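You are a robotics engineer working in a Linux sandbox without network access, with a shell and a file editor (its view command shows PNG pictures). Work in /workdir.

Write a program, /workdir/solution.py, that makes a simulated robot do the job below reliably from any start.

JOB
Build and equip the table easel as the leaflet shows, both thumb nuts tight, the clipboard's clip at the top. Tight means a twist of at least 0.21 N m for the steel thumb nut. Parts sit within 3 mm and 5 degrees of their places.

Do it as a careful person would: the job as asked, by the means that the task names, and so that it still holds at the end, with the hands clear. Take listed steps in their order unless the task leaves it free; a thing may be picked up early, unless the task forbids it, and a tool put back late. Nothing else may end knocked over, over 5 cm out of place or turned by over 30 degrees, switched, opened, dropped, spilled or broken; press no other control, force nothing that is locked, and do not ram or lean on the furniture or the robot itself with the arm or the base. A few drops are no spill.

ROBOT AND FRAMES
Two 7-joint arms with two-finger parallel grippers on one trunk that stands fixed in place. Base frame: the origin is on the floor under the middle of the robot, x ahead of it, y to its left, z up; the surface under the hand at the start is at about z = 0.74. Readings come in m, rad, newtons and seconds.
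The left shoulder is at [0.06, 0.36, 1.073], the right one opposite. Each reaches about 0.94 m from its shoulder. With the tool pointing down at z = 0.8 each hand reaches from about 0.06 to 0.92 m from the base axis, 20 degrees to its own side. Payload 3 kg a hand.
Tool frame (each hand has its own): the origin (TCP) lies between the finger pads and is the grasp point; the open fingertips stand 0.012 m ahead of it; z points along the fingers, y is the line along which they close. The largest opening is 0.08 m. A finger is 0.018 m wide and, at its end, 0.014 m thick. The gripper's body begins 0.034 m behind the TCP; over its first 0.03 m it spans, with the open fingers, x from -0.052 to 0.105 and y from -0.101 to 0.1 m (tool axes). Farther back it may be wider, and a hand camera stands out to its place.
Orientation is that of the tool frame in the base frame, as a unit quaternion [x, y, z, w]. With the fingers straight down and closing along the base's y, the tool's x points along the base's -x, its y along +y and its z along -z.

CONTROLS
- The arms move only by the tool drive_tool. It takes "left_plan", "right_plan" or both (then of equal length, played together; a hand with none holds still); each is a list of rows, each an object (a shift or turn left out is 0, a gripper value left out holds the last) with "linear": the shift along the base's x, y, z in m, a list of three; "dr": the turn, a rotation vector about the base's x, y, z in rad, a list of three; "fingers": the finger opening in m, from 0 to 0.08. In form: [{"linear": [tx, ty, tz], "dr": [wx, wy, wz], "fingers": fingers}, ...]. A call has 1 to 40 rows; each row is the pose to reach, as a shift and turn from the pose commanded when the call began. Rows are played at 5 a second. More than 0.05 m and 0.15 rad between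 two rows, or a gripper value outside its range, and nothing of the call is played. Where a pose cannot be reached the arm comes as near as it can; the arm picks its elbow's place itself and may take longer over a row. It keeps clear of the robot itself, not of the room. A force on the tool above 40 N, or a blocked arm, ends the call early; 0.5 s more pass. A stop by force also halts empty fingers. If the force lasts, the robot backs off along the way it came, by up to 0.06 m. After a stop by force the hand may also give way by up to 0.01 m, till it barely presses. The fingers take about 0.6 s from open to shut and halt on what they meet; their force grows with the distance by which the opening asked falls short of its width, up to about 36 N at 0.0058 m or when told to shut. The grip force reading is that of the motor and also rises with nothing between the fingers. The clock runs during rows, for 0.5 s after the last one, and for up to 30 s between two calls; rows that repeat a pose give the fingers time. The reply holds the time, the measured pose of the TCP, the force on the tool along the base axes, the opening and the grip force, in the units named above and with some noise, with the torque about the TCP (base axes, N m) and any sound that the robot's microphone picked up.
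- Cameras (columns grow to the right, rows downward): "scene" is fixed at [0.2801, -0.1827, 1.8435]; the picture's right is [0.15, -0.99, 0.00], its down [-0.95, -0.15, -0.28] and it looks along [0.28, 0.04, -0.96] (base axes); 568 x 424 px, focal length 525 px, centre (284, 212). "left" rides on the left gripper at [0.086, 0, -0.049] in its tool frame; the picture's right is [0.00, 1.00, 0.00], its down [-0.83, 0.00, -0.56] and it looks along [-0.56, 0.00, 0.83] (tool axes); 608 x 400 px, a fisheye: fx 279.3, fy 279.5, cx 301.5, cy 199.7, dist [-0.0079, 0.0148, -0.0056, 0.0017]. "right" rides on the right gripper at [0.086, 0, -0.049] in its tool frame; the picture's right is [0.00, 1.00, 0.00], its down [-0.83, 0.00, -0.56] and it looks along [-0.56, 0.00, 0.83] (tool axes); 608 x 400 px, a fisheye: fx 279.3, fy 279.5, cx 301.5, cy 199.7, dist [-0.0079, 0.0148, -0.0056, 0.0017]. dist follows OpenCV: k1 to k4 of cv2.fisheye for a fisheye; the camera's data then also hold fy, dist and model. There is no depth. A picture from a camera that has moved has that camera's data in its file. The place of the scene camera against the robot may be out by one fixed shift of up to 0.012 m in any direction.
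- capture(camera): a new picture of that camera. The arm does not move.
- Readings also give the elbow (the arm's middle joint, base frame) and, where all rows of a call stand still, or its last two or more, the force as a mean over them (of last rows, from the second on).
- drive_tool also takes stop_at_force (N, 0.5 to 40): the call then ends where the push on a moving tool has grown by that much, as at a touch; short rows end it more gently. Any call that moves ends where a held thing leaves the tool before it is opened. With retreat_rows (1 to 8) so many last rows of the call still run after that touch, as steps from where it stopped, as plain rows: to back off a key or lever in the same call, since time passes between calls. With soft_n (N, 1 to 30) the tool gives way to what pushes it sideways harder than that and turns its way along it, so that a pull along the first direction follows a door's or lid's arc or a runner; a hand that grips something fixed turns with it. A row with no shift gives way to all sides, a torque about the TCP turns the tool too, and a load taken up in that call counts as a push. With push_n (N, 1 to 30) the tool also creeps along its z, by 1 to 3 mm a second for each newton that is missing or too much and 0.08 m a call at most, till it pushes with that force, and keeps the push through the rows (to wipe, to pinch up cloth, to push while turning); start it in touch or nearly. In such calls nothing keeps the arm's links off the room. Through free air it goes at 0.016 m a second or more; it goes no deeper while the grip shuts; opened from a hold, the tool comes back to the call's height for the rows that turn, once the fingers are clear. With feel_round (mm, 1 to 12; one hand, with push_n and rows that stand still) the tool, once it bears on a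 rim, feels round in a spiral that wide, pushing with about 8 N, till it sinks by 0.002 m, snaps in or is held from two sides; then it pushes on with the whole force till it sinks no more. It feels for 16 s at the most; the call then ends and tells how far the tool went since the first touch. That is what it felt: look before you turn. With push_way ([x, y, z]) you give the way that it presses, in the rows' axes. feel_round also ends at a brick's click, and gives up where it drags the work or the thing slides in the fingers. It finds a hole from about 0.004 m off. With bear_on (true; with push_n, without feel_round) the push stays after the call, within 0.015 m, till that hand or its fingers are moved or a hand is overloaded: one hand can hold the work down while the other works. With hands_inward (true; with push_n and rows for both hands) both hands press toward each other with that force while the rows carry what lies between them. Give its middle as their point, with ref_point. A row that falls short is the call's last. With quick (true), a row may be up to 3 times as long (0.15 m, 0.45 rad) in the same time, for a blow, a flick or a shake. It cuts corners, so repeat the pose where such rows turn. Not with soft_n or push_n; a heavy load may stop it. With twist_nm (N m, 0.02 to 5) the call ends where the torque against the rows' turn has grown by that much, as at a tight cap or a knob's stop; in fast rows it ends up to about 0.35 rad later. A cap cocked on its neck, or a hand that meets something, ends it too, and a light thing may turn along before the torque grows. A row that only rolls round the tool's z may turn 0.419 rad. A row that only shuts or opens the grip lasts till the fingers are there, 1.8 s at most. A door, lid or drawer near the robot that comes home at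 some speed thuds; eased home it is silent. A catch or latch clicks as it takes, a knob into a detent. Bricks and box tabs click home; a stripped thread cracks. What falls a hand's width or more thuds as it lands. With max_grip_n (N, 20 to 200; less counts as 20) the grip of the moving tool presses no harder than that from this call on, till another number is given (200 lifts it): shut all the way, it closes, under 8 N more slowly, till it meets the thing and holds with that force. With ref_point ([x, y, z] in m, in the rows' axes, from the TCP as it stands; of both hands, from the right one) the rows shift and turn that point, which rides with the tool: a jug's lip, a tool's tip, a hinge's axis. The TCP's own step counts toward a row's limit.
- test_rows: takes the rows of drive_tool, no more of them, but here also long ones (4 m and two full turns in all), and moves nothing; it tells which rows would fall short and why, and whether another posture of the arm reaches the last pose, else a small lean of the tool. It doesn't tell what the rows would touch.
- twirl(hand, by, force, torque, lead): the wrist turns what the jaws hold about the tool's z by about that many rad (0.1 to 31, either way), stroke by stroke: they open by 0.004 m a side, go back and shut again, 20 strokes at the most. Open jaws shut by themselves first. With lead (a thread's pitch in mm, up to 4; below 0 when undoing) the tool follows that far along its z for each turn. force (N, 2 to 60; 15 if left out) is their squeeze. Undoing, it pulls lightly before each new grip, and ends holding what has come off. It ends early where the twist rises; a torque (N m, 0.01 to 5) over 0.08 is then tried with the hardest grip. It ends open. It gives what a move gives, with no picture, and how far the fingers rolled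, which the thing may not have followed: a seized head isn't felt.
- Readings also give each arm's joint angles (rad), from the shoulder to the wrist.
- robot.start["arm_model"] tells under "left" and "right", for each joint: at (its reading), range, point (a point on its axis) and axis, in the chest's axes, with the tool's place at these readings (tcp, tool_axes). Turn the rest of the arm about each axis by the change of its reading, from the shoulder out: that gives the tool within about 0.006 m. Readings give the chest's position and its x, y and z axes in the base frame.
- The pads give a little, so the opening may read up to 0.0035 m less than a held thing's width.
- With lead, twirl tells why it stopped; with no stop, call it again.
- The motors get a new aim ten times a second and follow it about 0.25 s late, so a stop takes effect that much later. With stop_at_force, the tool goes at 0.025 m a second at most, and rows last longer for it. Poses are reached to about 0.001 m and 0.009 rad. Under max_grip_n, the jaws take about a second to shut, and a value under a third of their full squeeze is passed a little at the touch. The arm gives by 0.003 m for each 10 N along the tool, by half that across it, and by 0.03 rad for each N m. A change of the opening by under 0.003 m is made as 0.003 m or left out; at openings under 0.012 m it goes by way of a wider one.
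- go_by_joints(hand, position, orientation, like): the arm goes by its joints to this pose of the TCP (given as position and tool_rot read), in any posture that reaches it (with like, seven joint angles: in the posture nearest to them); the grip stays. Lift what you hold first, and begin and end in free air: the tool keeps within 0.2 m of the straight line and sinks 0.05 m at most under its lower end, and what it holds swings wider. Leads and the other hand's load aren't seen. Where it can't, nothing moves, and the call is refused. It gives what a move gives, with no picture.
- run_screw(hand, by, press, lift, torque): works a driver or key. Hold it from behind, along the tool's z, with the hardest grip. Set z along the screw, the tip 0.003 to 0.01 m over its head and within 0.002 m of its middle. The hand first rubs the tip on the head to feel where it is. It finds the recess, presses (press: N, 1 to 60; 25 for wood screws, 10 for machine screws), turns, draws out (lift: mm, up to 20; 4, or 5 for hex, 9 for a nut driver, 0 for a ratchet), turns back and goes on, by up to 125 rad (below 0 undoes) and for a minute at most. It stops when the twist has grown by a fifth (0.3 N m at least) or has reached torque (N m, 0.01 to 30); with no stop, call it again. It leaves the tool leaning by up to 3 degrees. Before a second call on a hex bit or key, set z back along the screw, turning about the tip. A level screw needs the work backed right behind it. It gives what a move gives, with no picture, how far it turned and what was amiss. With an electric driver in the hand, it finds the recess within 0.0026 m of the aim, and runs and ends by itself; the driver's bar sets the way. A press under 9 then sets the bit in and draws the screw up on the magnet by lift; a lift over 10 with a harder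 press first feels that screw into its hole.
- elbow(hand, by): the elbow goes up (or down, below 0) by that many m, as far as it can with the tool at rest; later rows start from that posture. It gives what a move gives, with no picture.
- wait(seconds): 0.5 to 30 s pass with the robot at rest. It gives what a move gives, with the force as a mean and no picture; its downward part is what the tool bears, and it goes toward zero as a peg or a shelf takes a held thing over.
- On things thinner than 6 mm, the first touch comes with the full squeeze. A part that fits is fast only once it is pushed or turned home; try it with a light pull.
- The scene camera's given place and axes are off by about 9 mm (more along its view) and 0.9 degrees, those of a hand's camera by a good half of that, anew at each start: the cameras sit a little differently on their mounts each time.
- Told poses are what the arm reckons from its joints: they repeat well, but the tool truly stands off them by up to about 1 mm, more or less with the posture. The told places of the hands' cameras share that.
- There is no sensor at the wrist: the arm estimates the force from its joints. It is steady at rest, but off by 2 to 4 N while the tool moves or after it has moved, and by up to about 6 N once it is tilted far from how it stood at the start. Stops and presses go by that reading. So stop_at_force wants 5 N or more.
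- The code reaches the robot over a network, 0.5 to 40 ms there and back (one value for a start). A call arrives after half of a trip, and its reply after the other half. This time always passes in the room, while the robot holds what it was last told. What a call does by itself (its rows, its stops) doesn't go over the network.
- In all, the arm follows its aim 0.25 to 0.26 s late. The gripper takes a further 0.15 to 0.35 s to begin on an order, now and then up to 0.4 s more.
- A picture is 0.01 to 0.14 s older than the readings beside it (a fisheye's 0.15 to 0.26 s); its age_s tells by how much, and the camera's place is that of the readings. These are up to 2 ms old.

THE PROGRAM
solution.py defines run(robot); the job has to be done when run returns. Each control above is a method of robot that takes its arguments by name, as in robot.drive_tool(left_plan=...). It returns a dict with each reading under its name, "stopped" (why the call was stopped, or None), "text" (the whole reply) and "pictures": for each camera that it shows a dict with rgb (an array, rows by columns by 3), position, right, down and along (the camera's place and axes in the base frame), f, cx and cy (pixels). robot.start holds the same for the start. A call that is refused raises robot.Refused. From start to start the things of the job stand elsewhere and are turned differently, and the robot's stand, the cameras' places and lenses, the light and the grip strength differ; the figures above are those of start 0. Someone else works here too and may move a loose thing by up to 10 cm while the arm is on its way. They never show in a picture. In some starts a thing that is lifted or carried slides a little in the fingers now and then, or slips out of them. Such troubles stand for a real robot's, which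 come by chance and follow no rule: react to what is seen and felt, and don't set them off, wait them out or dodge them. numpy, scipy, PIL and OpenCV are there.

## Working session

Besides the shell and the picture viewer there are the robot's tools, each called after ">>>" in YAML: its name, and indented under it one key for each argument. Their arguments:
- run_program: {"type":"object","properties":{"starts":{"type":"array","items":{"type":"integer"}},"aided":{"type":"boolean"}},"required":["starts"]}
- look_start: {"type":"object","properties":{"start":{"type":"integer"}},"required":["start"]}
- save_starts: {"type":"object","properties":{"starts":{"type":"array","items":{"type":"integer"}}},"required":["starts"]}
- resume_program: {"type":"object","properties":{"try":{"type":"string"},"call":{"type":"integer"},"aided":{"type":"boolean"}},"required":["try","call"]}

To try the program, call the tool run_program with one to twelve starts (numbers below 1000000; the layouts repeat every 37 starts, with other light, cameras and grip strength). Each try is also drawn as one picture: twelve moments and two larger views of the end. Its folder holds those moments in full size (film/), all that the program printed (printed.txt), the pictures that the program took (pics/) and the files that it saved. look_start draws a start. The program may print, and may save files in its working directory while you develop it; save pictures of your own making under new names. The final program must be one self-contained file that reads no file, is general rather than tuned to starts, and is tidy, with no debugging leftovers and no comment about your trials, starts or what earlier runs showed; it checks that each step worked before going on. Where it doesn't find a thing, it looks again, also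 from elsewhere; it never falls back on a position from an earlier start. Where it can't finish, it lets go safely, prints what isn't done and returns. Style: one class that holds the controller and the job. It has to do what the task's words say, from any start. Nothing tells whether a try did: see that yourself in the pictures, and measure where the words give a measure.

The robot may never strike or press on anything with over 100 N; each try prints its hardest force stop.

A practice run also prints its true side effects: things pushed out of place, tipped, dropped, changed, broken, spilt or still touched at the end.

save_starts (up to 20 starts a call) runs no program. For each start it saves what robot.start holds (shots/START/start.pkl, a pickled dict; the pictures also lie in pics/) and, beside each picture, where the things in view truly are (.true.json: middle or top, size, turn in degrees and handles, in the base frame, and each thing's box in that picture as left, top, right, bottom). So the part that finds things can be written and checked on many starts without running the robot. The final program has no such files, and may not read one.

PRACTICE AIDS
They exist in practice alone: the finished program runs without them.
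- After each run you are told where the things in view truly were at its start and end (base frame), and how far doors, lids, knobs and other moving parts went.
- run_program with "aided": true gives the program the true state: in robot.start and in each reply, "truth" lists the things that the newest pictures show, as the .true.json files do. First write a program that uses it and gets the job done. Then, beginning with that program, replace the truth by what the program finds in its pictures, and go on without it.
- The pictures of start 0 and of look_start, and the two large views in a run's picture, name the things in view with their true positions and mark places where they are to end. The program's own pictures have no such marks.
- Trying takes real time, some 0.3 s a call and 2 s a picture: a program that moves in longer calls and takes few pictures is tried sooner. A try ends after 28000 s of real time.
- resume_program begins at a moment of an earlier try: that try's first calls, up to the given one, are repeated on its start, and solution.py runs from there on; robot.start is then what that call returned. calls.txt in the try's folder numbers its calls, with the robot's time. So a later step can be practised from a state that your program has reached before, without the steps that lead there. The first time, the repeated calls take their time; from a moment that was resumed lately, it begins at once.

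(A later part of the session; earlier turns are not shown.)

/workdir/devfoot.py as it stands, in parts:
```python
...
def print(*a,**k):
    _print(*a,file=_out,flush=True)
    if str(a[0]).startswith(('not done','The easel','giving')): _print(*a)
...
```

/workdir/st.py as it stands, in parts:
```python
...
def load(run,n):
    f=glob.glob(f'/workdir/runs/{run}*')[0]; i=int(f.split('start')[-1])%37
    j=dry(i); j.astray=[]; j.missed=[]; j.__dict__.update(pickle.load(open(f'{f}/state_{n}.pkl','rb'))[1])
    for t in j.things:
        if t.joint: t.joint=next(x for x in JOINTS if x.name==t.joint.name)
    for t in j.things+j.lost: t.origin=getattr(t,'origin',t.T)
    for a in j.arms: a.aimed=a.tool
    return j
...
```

```bash
cd /workdir && awk 'NR>=120&&NR<=235{printf "%s:%s%.1f ", $1, substr($4,1,1), $2-p} {p=$2}' runs/038_start132/calls.txt; echo; grep -n "PRESSES" -B3 -A6 src/d_grips.py | head -60; python - <<'E'
import json,glob,numpy as np
for n in (148,153,166,171,184,189,201,206,218,223):
    f=glob.glob(f'/workdir/runs/038_start132/pics/{n}_*.json')[0]; p=json.load(open(f)); print(n,np.round(p['position'],3),np.round(p['along'],2),np.round(p['right'],2),{k:v for k,v in p.items() if 'time' in k or 'age' in k})
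E
```

```text
120:c0.0 121:d17.0 122:d4.8 123:c0.0 124:d2.1 125:d2.7 126:d1.8 127:d1.5 128:c0.0 129:d1.7 130:c0.0 131:d1.1 132:d1.6 133:c0.1 134:d2.8 135:c0.0 136:d4.8 137:c0.0 138:d24.1 139:c0.0 140:d2.1 141:d2.7 142:d1.7 143:d1.6 144:c0.0 145:d2.1 146:c0.0 147:d1.1 148:d1.7 149:c0.0 150:d2.8 151:c0.0 152:d4.8 153:c0.0 154:d21.9 155:c0.0 156:d2.1 157:d2.7 158:d1.7 159:d1.6 160:c0.0 161:d1.8 162:c0.0 163:d1.2 164:d1.6 165:c0.0 166:d2.7 167:c0.0 168:d4.8 169:c0.0 170:d21.5 171:c0.0 172:d2.2 173:d2.7 174:d1.7 175:d1.5 176:c0.0 177:d2.1 178:c0.0 179:d1.1 180:d1.7 181:c0.0 182:d2.8 183:c0.0 184:d4.6 185:c0.1 186:d22.1 187:c0.0 188:d2.1 189:d2.8 190:d1.7 191:d1.5 192:c0.0 193:d1.7 194:c0.0 195:d1.1 196:d1.6 197:c0.0 198:d2.6 199:c0.0 200:d4.6 201:c0.1 202:d11.5 203:c0.0 204:d0.9 205:d2.2 206:d1.3 207:d1.9 208:c0.0 209:d23.6 210:d3.3 211:c0.0 212:d1.2 213:d2.2 214:d1.5 215:d1.7 216:d4.8 217:c0.0 218:d3.8 219:c0.0 220:d4.4 221:c0.0 222:d3.4 223:c0.1 224:d4.5 225:c0.0 226:d6.1 227:c0.0 228:d0.9 229:d2.0 230:d1.5 231:c0.0 232:d2.5 233:c0.0 234:d2.2 235:c0.0 
67-            "washer": ((0, 0), (25, 0), (60, 0)), "tape": ((0, 0), (25, 0), (55, 0)),
68-            **{kind: ((0, 0), (24, 0), (90, 90)) for kind in CUPS}}
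69-# Poses to drag a part: the shut fingers press on its top; the ledge is pinched by its lip, however the hand leans.
70:PRESSES = grips(0, [(0, 0, 0), *ring_points(4.5, 0, 8) / MM], ALL_ROUND, range(-24, 25, 12))
71-DRAGS = {"clipboard": grips(0, [(x, 0, 4.8) for x in (-10, -25)], (0, 180), range(-48, 49, 6)),
72-         **{kind: grips(0, [(0, y, z) for y in (0, 20, -20, 42, -42)], (0, 180, -12, 168, 12, 192), range(-48, 49, 6))
73-            for kind, z in (("bar", 12), ("slat", 10))},
74-         "ledge": [Record(T=place(-13, y, 26) @ turn(y=-lean * DEG) @ turn(z=heading * DEG) @ DOWN, width=30 * MM,
75-                          cost=(lean / 12) ** 2 + abs(y) / 100)
76-                   for y, lean, heading in grid(steps(110, 22), np.arange(0, 37, 3), (-90, 90))]}
--
84-    upright = thing.T[2, 2] > 0.5
85-    if thing.kind in ("washer", "nut") or thing.kind in ("peg", "cheek") and not upright:
86-        top = max(apply(thing.T, s.corners)[:, 2].max() for s in SHAPES[thing.kind].solids)
87:        return reframed(inv(thing.T) @ shift(*apply(thing.T, middle_of(thing.kind))[:2], top), PRESSES)
88-    return DRAGS.get(thing.kind, []) if upright else []
89-
90-
91-def alike(kind):
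92-    """The turns that leave a part as it was."""
93-    angles = ALL_ROUND if kind in ROUND else (0, 180) if kind in ("bar", "slat") else (0,)
148 [ 0.616 -0.097  0.858] [ 0.56 -0.   -0.83] [ 0.  1. -0.] {'age_s': 0.234}
153 [ 0.602 -0.083  0.852] [ 0.56 -0.   -0.83] [ 0.  1. -0.] {'age_s': 0.238}
166 [ 0.744 -0.138  0.876] [-0.27  0.27 -0.93] [-0.71 -0.71 -0.  ] {'age_s': 0.227}
171 [ 0.743 -0.124  0.868] [-0.27  0.27 -0.92] [-0.71 -0.71 -0.  ] {'age_s': 0.231}
184 [ 0.64  -0.124  0.876] [ 0.33  0.19 -0.93] [-0.5   0.87 -0.  ] {'age_s': 0.227}
189 [ 0.627 -0.11   0.87 ] [ 0.33  0.19 -0.93] [-0.51  0.86 -0.  ] {'age_s': 0.231}
201 [ 0.717 -0.167  0.857] [-0.15  0.55 -0.83] [-0.97 -0.26 -0.  ] {'age_s': 0.251}
206 [ 0.71  -0.149  0.85 ] [-0.15  0.55 -0.83] [-0.97 -0.26 -0.  ] {'age_s': 0.255}
218 [ 0.608 -0.082  0.858] [ 0.56  0.   -0.83] [-0.01  1.   -0.  ] {'age_s': 0.252}
223 [ 0.601 -0.065  0.852] [ 0.56  0.   -0.83] [-0.  1. -0.] {'age_s': 0.246}
```

```bash
cd /workdir && cat src/e_control.py
```

```text
# ---------------------------------------------------------------- the robot and its job

class EaselJob:
    """Drives the robot, keeps track of the parts and builds the easel.

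    A step that fails raises RuntimeError with the reason.
    """

    def __init__(self, robot):
        self.robot = robot
        start = robot.start
        self.arms = []
        for name, side in (("left", 1), ("right", -1)):
            shoulder = start["chest position"] + np.array(start["arm_model"][name]["point"][0]) @ start["chest axes"]
            self.arms.append(Record(name=name, side=side, shoulder=shoulder, load=None, parked=False))
        self.stand = self.plate = None
        self.things, self.lost, self.doubted, self.tight = [], [], [], set()
        self.searched, self.astray, self.restored, self.missed = [], [], [], []
        self.ready = self.checked = False
        self.note(start)
        for arm in self.arms:
            arm.aimed, arm.mount = arm.tool, inv(arm.tool) @ make_view(start["pictures"][arm.name]).T

    # ------------------------------------------------------------ moving

    def note(self, reply):
        for arm in self.arms:
            rotation = Rotation.from_quat(reply[arm.name + "_tool_rot"]).as_matrix()
            arm.tool = pose(reply[arm.name + "_position"], rotation)
            arm.opening = reply[arm.name + "_gripper_width"]
            arm.force = np.array(reply[arm.name + "_wrist_force"])
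            arm.moment = np.array(reply[arm.name + "_moment"])
            arm.joints = np.array(reply[arm.name + "_joint angles"])
            if arm.load:
                arm.load.T = arm.tool @ arm.load.in_hand
        if "thud" in reply.get("heard", ""):
            self.doubt_all()
        return reply

    def drive(self, arm, poses, fingers=None, **options):
        """Plays the poses as rows.  Gives the reason if the arm was stopped.

        Rows count from the pose last commanded.  The readings scatter about that, so they correct it only a little at a time.
        """
        arm.parked = False
        while poses:
            rows = []
            for T in poses[:40]:
                rotation = untwist(T @ inv(arm.aimed))[3:]
                if norm(rotation) > 2.9:
                    break
                rows.append({"linear": (T - arm.aimed)[:3, 3].tolist(), "dr": rotation.tolist()})
            if fingers is not None:
                rows[0]["fingers"] = float(np.clip(fingers, 0, OPEN))
            reply = self.note(self.robot.drive_tool(**{arm.name + "_plan": rows}, **options))
            last, poses, fingers = poses[len(rows) - 1], poses[len(rows):], None
            lag = untwist(inv(last) @ arm.tool)
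            cut_short = reply["stopped"] or "push_n" in options or norm(lag[:3]) > 2.5 * MM
            arm.aimed = last if poses and not reply["stopped"] else arm.tool if cut_short else last @ twist(lag / 4)
            if arm.load and ("left the tool" in str(reply["stopped"]) or arm.opening < arm.load.width - 4 * MM):
                thing, arm.load = arm.load, None
                self.forget(thing)
                self.go(arm, shift(z=0.03) @ arm.tool, stride=0.01, fingers=thing.width + 0.01)
                raise RuntimeError(f"the {thing.kind} slipped out of the fingers")
            if reply["stopped"]:
                return reply["stopped"]
            if any("out of reach" in key for key in reply):
                return "out of reach"
        return None

    def go(self, arm, *goals, stride=0.04, rest=2, **options):
        """Goes through the goals in straight lines and comes to rest."""
        poses, start = [], arm.tool
        for goal in goals:
            poses += between(arm, start, goal, stride) + [goal]
            start = goal
        return self.drive(arm, poses + [start] * (rest - 1), **options)

    def set_fingers(self, arm, opening, **options):
        self.drive(arm, [arm.aimed] * 3, opening, **options)

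    def solids(self, *without):
        """All that stands in the way, but for the things named and those in the hands."""
        skip = {id(thing) for thing in (*without, *(arm.load for arm in self.arms))}
        placed = [s for thing in self.things if id(thing) not in skip for s in moved(thing.T, SHAPES[thing.kind].solids)]
        return moved(self.stand, STAND.solids + ROOM) + moved(self.plate, PLATE.solids) + placed

    def gap(self, arm, T, opening, solids, limit=0.015):
        """What the hand and its load have to spare at a pose, up to a limit."""
        room = leeway(arm, T, opening, solids, limit)
        return min(room, distance(arm.load.kind, T @ arm.load.in_hand, solids, limit)) if arm.load else room

    def skim(self, arm, way, level, opening, solids):
        """The way between its two ends, raised to the level and over all that lies beneath; None if that isn't free or in reach."""
        flat, heights = [shift(z=-T[2, 3]) @ T for T in way], []

        def in_reach(efforts):
            able = np.isfinite(np.r_[strain(arm, way[0]), efforts])
            return len(able) == 1 or able[able.argmax():].all()

        if not in_reach(np.min([strain(arm, shift(z=level + rise) @ np.array(flat)) for rise in (0, 0.05, 0.1)], 0)[2:-2]):
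            return None
        ends = [(T, max(self.gap(arm, T, opening, solids) - 0.5 * MM, 1.5 * MM)) for T in (way[0], way[-1])]

        def apart(T, end):
            return norm((T - end)[:3, 3]) + 0.1 * norm(untwist(T @ inv(end))[3:])

        def free(T, margin):
            return self.gap(arm, T, opening, solids) >= min(margin, *(room + 0.1 * apart(T, end) for end, room in ends))

        for T in flat:
            low, high = level, level if free(shift(z=level) @ T, 13 * MM) else level + 0.192
            while high - low > 4 * MM:
                middle = (low + high) / 2
                low, high = (low, middle) if free(shift(z=middle) @ T, 13 * MM) else (middle, high)
            heights.append(high + (SAG.get(arm.load.kind, 0) if arm.load else 0))
        heights[0], heights[-1] = max(heights[0], way[0][2, 3]), max(heights[-1], way[-1][2, 3])
        steps_apart = np.abs(np.subtract.outer(*[np.arange(len(way))] * 2))
        heights = np.max(np.array(heights) - 0.018 * np.maximum(steps_apart - 1, 0), 1)
        heights = np.minimum(np.maximum.accumulate(heights), np.maximum.accumulate(heights[::-1])[::-1])
        corners = [way[0]] + [shift(z=z) @ T for z, T in zip(heights, flat)] + [way[-1]]
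        dense = [T for A, B in zip(corners, corners[1:]) if apart(A, B) > 1e-6 for T in between(arm, A, B, 0.012, 0.065)]
        inner = [T for T in dense if min(apart(T, end) for end, _ in ends) > 0.02]
        if in_reach([strain(arm, T) for T in inner]) and all(free(T, 3 * MM) for T in inner):
            return dense or [way[-1]]
        return None

    def route(self, arm, goal, opening):
        """A free way to the goal: for an empty hand well above the table, for a load where a fall would do least harm."""
        solids, start = self.solids(), arm.tool
        lower, higher = sorted((start[2, 3], goal[2, 3]))
        span, halfway = norm((goal - start)[:2, 3]), (start + goal)[:3, 3] / 2
        levels = [lower] if arm.load else [max(higher, min(self.stand[2, 3] + 0.1, higher + 0.2 * span)), lower]
        recesses = apply(self.plate, np.array([joint.seat[:3, 3] for joint in JOINTS if joint.kind in CUPS]))
        detours = [apply(inv(self.stand), halfway + share * np.cross(UP, (goal - start)[:3, 3])) for share in (0.3, -0.3, 0.55, -0.55)]
        detours = apply(self.stand, np.clip(detours, (-0.17, -0.43, -1), (0.1, 0.36, 1)))

        def harm(poses):
            spots = np.array(poses)[:, :3, 3]
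            return np.sum(spots[:, 2] - lower + 0.01) + 0.08 * np.sum(norm((spots[:, None] - recesses)[..., :2], axis=2) < 0.045)

        for back, swerve, level in grid((0, 0.04, 0.1, 0.2), (0, 0.5, -0.5), levels):
            via = halfway + back * unit((arm.shoulder - halfway) * (1, 1, 0))
            choices, found = [(via, share) for share in ((0.5, 0.9, 0.1) if arm.load and not swerve else (0.5,))], []
            if arm.load and not back and not swerve and span > 0.15 and lower < self.stand[2, 3] + 0.12:
                choices += [(detour, 0.5) for detour in detours]
            for spot, share in choices:
                middle = pose(spot, (turn(z=swerve) @ blend(arm, start, goal, 0.5, share))[:3, :3])
                way = [start] + between(arm, start, middle, 0.012, 0.065) + between(arm, middle, goal, 0.012, 0.065)
                found.append(self.skim(arm, way, level, opening, solids))
            if any(found):
                return min(filter(None, found), key=harm)
        raise RuntimeError(f"the {arm.name} hand has no free way")

    def travel(self, arm, goal, fingers=None):
        """Takes a hand to a pose round all that is known, once the other hand is out of its way."""
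        for other in self.arms:
            if not other.parked and (other is not arm or abs(arm.joints[2]) > 1.4 and not arm.load):
                self.park(other)
        self.follow(arm, goal, fingers)

    def follow(self, arm, goal, fingers=None):
        """Goes along a free way, the slower the less room there is, as the arm cuts corners."""
        opening, solids = max(fingers or 0, arm.opening), self.solids()
        poses = [arm.tool] + self.route(arm, goal, opening)
        strides = [max(6 * MM, self.gap(arm, T, opening, solids, 0.025 if arm.load else 0.045)) for T in poses]
        stopped = self.drive(arm, paced(poses, strides) + [goal] * 3, fingers)
        if stopped:
            passed = poses[:np.argmin([norm(T - arm.tool) for T in poses]) + 1]
            self.go(arm, passed[-5:][0], stride=0.01)
            raise RuntimeError(f"the {arm.name} hand didn't arrive: {stopped}")

    def park(self, arm):
        """Takes a hand aside.  There its elbow, which drifts as the arm works, is set upright again."""
        aside = tool_pose((0.62, 0.53 * arm.side, 0.98), -UP, 0)
        self.follow(arm, aside)
        if abs(arm.joints[2]) > 0.4 and not arm.load:
            with contextlib.suppress(self.robot.Refused):
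                self.note(self.robot.go_by_joints(hand=arm.name, position=aside[:3, 3].tolist(), orientation=[0, 1, 0, 0],
                                                  like=[0.3 * arm.side, 0.25, 0, 2.0, 0, 0.9, 0.3 * arm.side]))
                arm.aimed = arm.tool
        arm.parked = True

    # ------------------------------------------------------------ looking

    def look(self, arm):
        view = make_view(self.robot.capture(camera=arm.name)["pictures"][arm.name])
        view.tool, view.T = arm.tool, arm.tool @ arm.mount
        view.blinds = moved(arm.tool, finger_solids(arm.opening) + [PALM])
        return view

    def viewpoint(self, arms, target, distance, steep=0.7, unlike=()):
        """An arm and a pose from which its camera sees the target, from above rather, and not along the ways given."""
        solids, options = self.solids(), []
        for arm in arms:
            ray = arm.mount[:3, 2] + 0.15 * arm.mount[:3, 1]
            turns = np.array([turn(z=heading) @ turn(y=lean) @ DOWN for heading, lean in grid(np.arange(0, 360, 30), steps(36, 12)) * DEG])
            ways = turns[:, :3, :3] @ unit(ray)
            turns[:, :3, 3] = target - distance * ways - turns[:, :3, :3] @ arm.mount[:3, 3]
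            cost = 2 * strain(arm, turns) + steep * np.arccos(-ways[:, 2].clip(-1, 1)) + np.arccos(-turns[:, 2, 2].clip(-1, 1))
            cost += 0.05 * norm(turns - arm.tool, axis=(1, 2)) + 0.3 * arm.parked + 3 * bool(arm.load)
            cost += sum(4 * np.maximum(0.7 - norm(ways - way, axis=1), 0) for way in unlike)
            options += [(c, arm, T) for c, T in zip(cost, turns) if np.isfinite(c)]
        for _, arm, T in sorted(options, key=lambda option: option[0]):
            blocked = hidden((T @ arm.mount)[:3, 3], target[None], [s for s in solids if clearance(target[None], [s]) > 3 * MM], 0)
            if not blocked[0] and self.gap(arm, T, OPEN, solids) > 8 * MM:
                return arm, T
        return None

    def look_at(self, target, distance, arms=None, **wishes):
        """A new view of the target; it comes from farther away if need be."""
        for extra in (0, 0.05, 0.12, 0.2):
            found = self.viewpoint(arms or self.arms, np.asarray(target), distance + extra, **wishes)
            if found:
                arm, T = found
                self.travel(arm, T, None if arm.load else OPEN)
                return self.look(arm)
        raise RuntimeError("a place is out of the cameras' reach")

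    def find_kit(self):
        """Finds the plate from above, then the cameras' true places on the hands."""
        kit = joined((np.eye(4), PLATE), *((T, SHAPES[kind]) for kind, T in RACKED))
        racked = kit.solids[len(PLATE.solids):]
        for x, y in ((0.46, 0.2), (0.54, 0.3), (0.42, 0.14)):
            views = []
            for arm in self.arms:
                self.go(arm, tool_pose((x, y * arm.side, 1.06), -UP, -0.25 * arm.side), rest=3, fingers=OPEN)
            for arm in self.arms:
                views.append(self.look(arm))
                self.find_fingertips(arm, views[-1])
            guess = plate_guess(views, 0.765)
            poses = search(views, kit, [guess @ turn(z=a) for a in steps(12, 1.5) * DEG], grid(*[steps(0.06, 0.005)] * 2, [0]), width=2)
            found = best_fit(views, kit, poses, (15, 15, 10, 0.3, 0.3, 2), reaches=(6, 4, 3, 2))
            if found.support > 0.45:
                break
        else:
            raise RuntimeError("the kit wasn't found")
        self.stand = self.plate = levelled(found.T)
        self.things = [Record(kind=kind, T=self.stand @ T, seat=None, joint=None) for kind, T in RACKED + [("leaflet", place(140, -70))]]
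        results, seen = [], []
        for arm, view in zip(self.arms, views):
            target = apply(self.plate, (-0.02, 0.04 * arm.side - 0.04, 0))
            shown = [view]
            for _ in range(2):
                shown.append(self.look_at(target, 0.24, [arm], unlike=[v.T[:3, 2] for v in shown[1:]]))
            results.append(calibrate(shown, self.plate, moved(self.plate, racked)))
            if results[-1].support < 0.6:
                raise RuntimeError(f"the {arm.name} camera couldn't be calibrated")
            arm.mount = results[-1].mount
            seen += shown
        change = levelled((results[0].T + results[1].T) / 2) @ inv(self.stand)
        self.stand = self.plate = change @ self.stand
        for thing in self.things:
            self.lay(thing, change @ thing.T)
        poses = [self.stand @ place(170, -70, 0, yaw) for yaw in steps(9, 1.5)]
        poses = search(seen, LEAFLET, poses, grid(steps(0.06, 0.004), steps(0.18, 0.004), [0]), self.solids(self.things[-1]), width=2)
        found = best_fit(seen, LEAFLET, poses, (10, 10, 0.5, 0.1, 0.3, 2), self.solids(self.things[-1]), (6, 4, 3, 2))
        if found.support > 0.5:
            self.things[-1].T = found.T
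        self.ready = True

    def find_fingertips(self, arm, view):
        """Shifts the camera on its mount so that the fingertips are where it sees them."""
        bare = Record(**{**vars(view), "blinds": []})
        poses = search([bare], FINGERTIPS, [arm.tool], grid(*[steps(0.021, 0.0015)] * 3), width=2)
        found = best_fit([bare], FINGERTIPS, poses, (3, 3, 3, 0.01, 0.01, 0.5))
        if found.support > 0.6:
            arm.mount = inv(found.T) @ view.T
            view.T = arm.tool @ arm.mount

    # ------------------------------------------------------------ finding loose parts

    def missing(self):
        wanted = [joint.kind for joint in JOINTS]
        return {kind for kind in wanted if wanted.count(kind) > sum(thing.kind == kind for thing in self.things)}

    def forget(self, thing):
        self.things = [other for other in self.things if other is not thing]
        self.doubted = [other for other in self.doubted if other is not thing]
        self.lost.append(thing)
        if thing.joint:
            self.tight.discard(thing.joint.name)

    def lay(self, thing, T):
        """Notes where a loose thing lies; on the plate it rides along.  A tilted round one gets a level y axis."""
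        if thing.kind in ROUND and abs(T[2, 2]) < 0.99:
            T = T @ turn(z=np.arctan2(T[2, 1], T[2, 0]))
        seat = inv(self.plate) @ T
        rides = clearance(apply(seat, middle_of(thing.kind))[None] * (1, 1, 0), PLATE.solids[:1]) < MM
        thing.T, thing.origin, thing.seat, thing.joint = T, T, seat if rides else None, None

    def adopt(self, kind, found, views):
        """Takes a fit for a missing part if it is sure or if a closer look bears it out."""
        def fits_in(T):
            others = [s for thing in self.things for s in moved(thing.T, SHAPES[thing.kind].solids)]
            middle = apply(T, middle_of(kind))
            return clearance(middle[None], others) > 2 * MM and clearance(middle[None], self.solids()) > -2 * MM

        if kind not in self.missing() or found.support < 0.55 or not fits_in(found.T):
            return
        spot = apply(found.T, middle_of(kind))
        views = showing(views, spot, self.solids())
        ways = [unit(spot - view.T[:3, 3]) for view in views]
        spread = max((angle_between(a, b) for a in ways for b in ways), default=0)
        if found.support < 0.88 or found.count < 30 or spread < 0.3 or found.T[2, 2] < 0.995:
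            closer = []
            for _ in range(2):
                closer.append(self.look_at(spot, 0.16 if kind in ROUND else 0.22, unlike=[view.T[:3, 2] for view in closer]))
                found = (identify(kind, spot, closer, self.solids(), span=8 * MM) if kind in ROUND
                         else fit(closer, SHAPES[kind], found.T, (4, 4, 4, 5, 5, 3), self.solids(), (6, 4, 3, 2, 1.5)))
                self.trace("closer " + kind, closer[0], SHAPES[kind], found, found.T, self.solids())
                if found.support < 0.55:
                    return
            if found.support < (0.64 if found.count > 80 else 0.7) or found.count < 36 or not fits_in(found.T):
                return
        self.trace("found", kind, mm(inv(self.stand) @ found.T), round(found.support, 2), round(found.count))
        self.things.append(Record(kind=kind))
        self.lay(self.things[-1], found.T)

    def spot_parts(self, views):
        """Adds the missing parts that the views show: first those that stand upright."""
        for thing in self.lost:
            if thing.kind in self.missing() - ROUND:
                near = sorted(views, key=lambda view: norm((view.T - thing.T)[:3, 3]))[:2]
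                for found in trace_long_part(thing, near, self.solids())[:4]:
                    self.adopt(thing.kind, found, near)
        for may_tilt, least in ((False, 0.8), (True, 0.55)):
            solids, tried, fits = self.solids(), [], []
            patches = [patch for view in views for patch in strange_patches(view, solids, self.missing() & ROUND)]

            def close(patch, others, reach=15 * MM):
                return sum(other.kind == patch.kind and norm(other.spot - patch.spot) < reach for other in others)

            for patch in sorted(patches, key=lambda patch: patch.odds - 0.2 * close(patch, patches) + 0.5 * close(patch, self.searched)):
                if close(patch, tried, np.inf) < 14 and not close(patch, tried, 8 * MM):
                    tried.append(patch)
                    fits.append((patch.kind, identify(patch.kind, patch.spot, showing(views, patch.spot, solids), solids, may_tilt)))
            self.searched += tried * may_tilt
            for kind, found in sorted(fits, key=lambda item: -item[1].support * item[1].count / (item[1].count + 4))[:14]:
                if found.support > least and found.count > 12:
                    self.adopt(kind, found, views)

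    def find_missing(self):
        """Looks where lost parts were last, then again and whether the plate has been pushed, then over the whole mat and beyond it."""
        last = [apply(thing.T, middle_of(thing.kind)) for thing in self.lost]
        front = [(-120, -200), (-160, 0), (-150, 200), (-140, 400), (20, 277), (30, -230), (-150, -350)]
        wider = [(120, 420), (-120, 520), (100, 180), (-30, 0), (-210, 100), (-210, -100), (130, -200), (-120, -520), (60, -480)]
        for targets, distance in ((last, 0.2), (last, 0.28), (front, 0.26), (wider, 0.26), (front, 0.2)):
            views = []
            for target in targets if self.missing() else []:
                target = target if len(target) == 3 else apply(self.stand, np.array([*target, MAT]) * MM)
                target = np.r_[target[:2], max(self.stand[2, 3] + MAT * MM, floor_under(target, self.solids()))]
                views.append(self.look_at(target, distance))
            if views and distance == 0.28:
                with contextlib.suppress(RuntimeError):
                    self.measure_easel(views[0], 0.1)
                self.astray = []
            if views:
                self.spot_parts(views)
        if self.missing():
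            raise RuntimeError("not found: " + ", ".join(sorted(self.missing())))
        self.lost, self.searched = [], []
```

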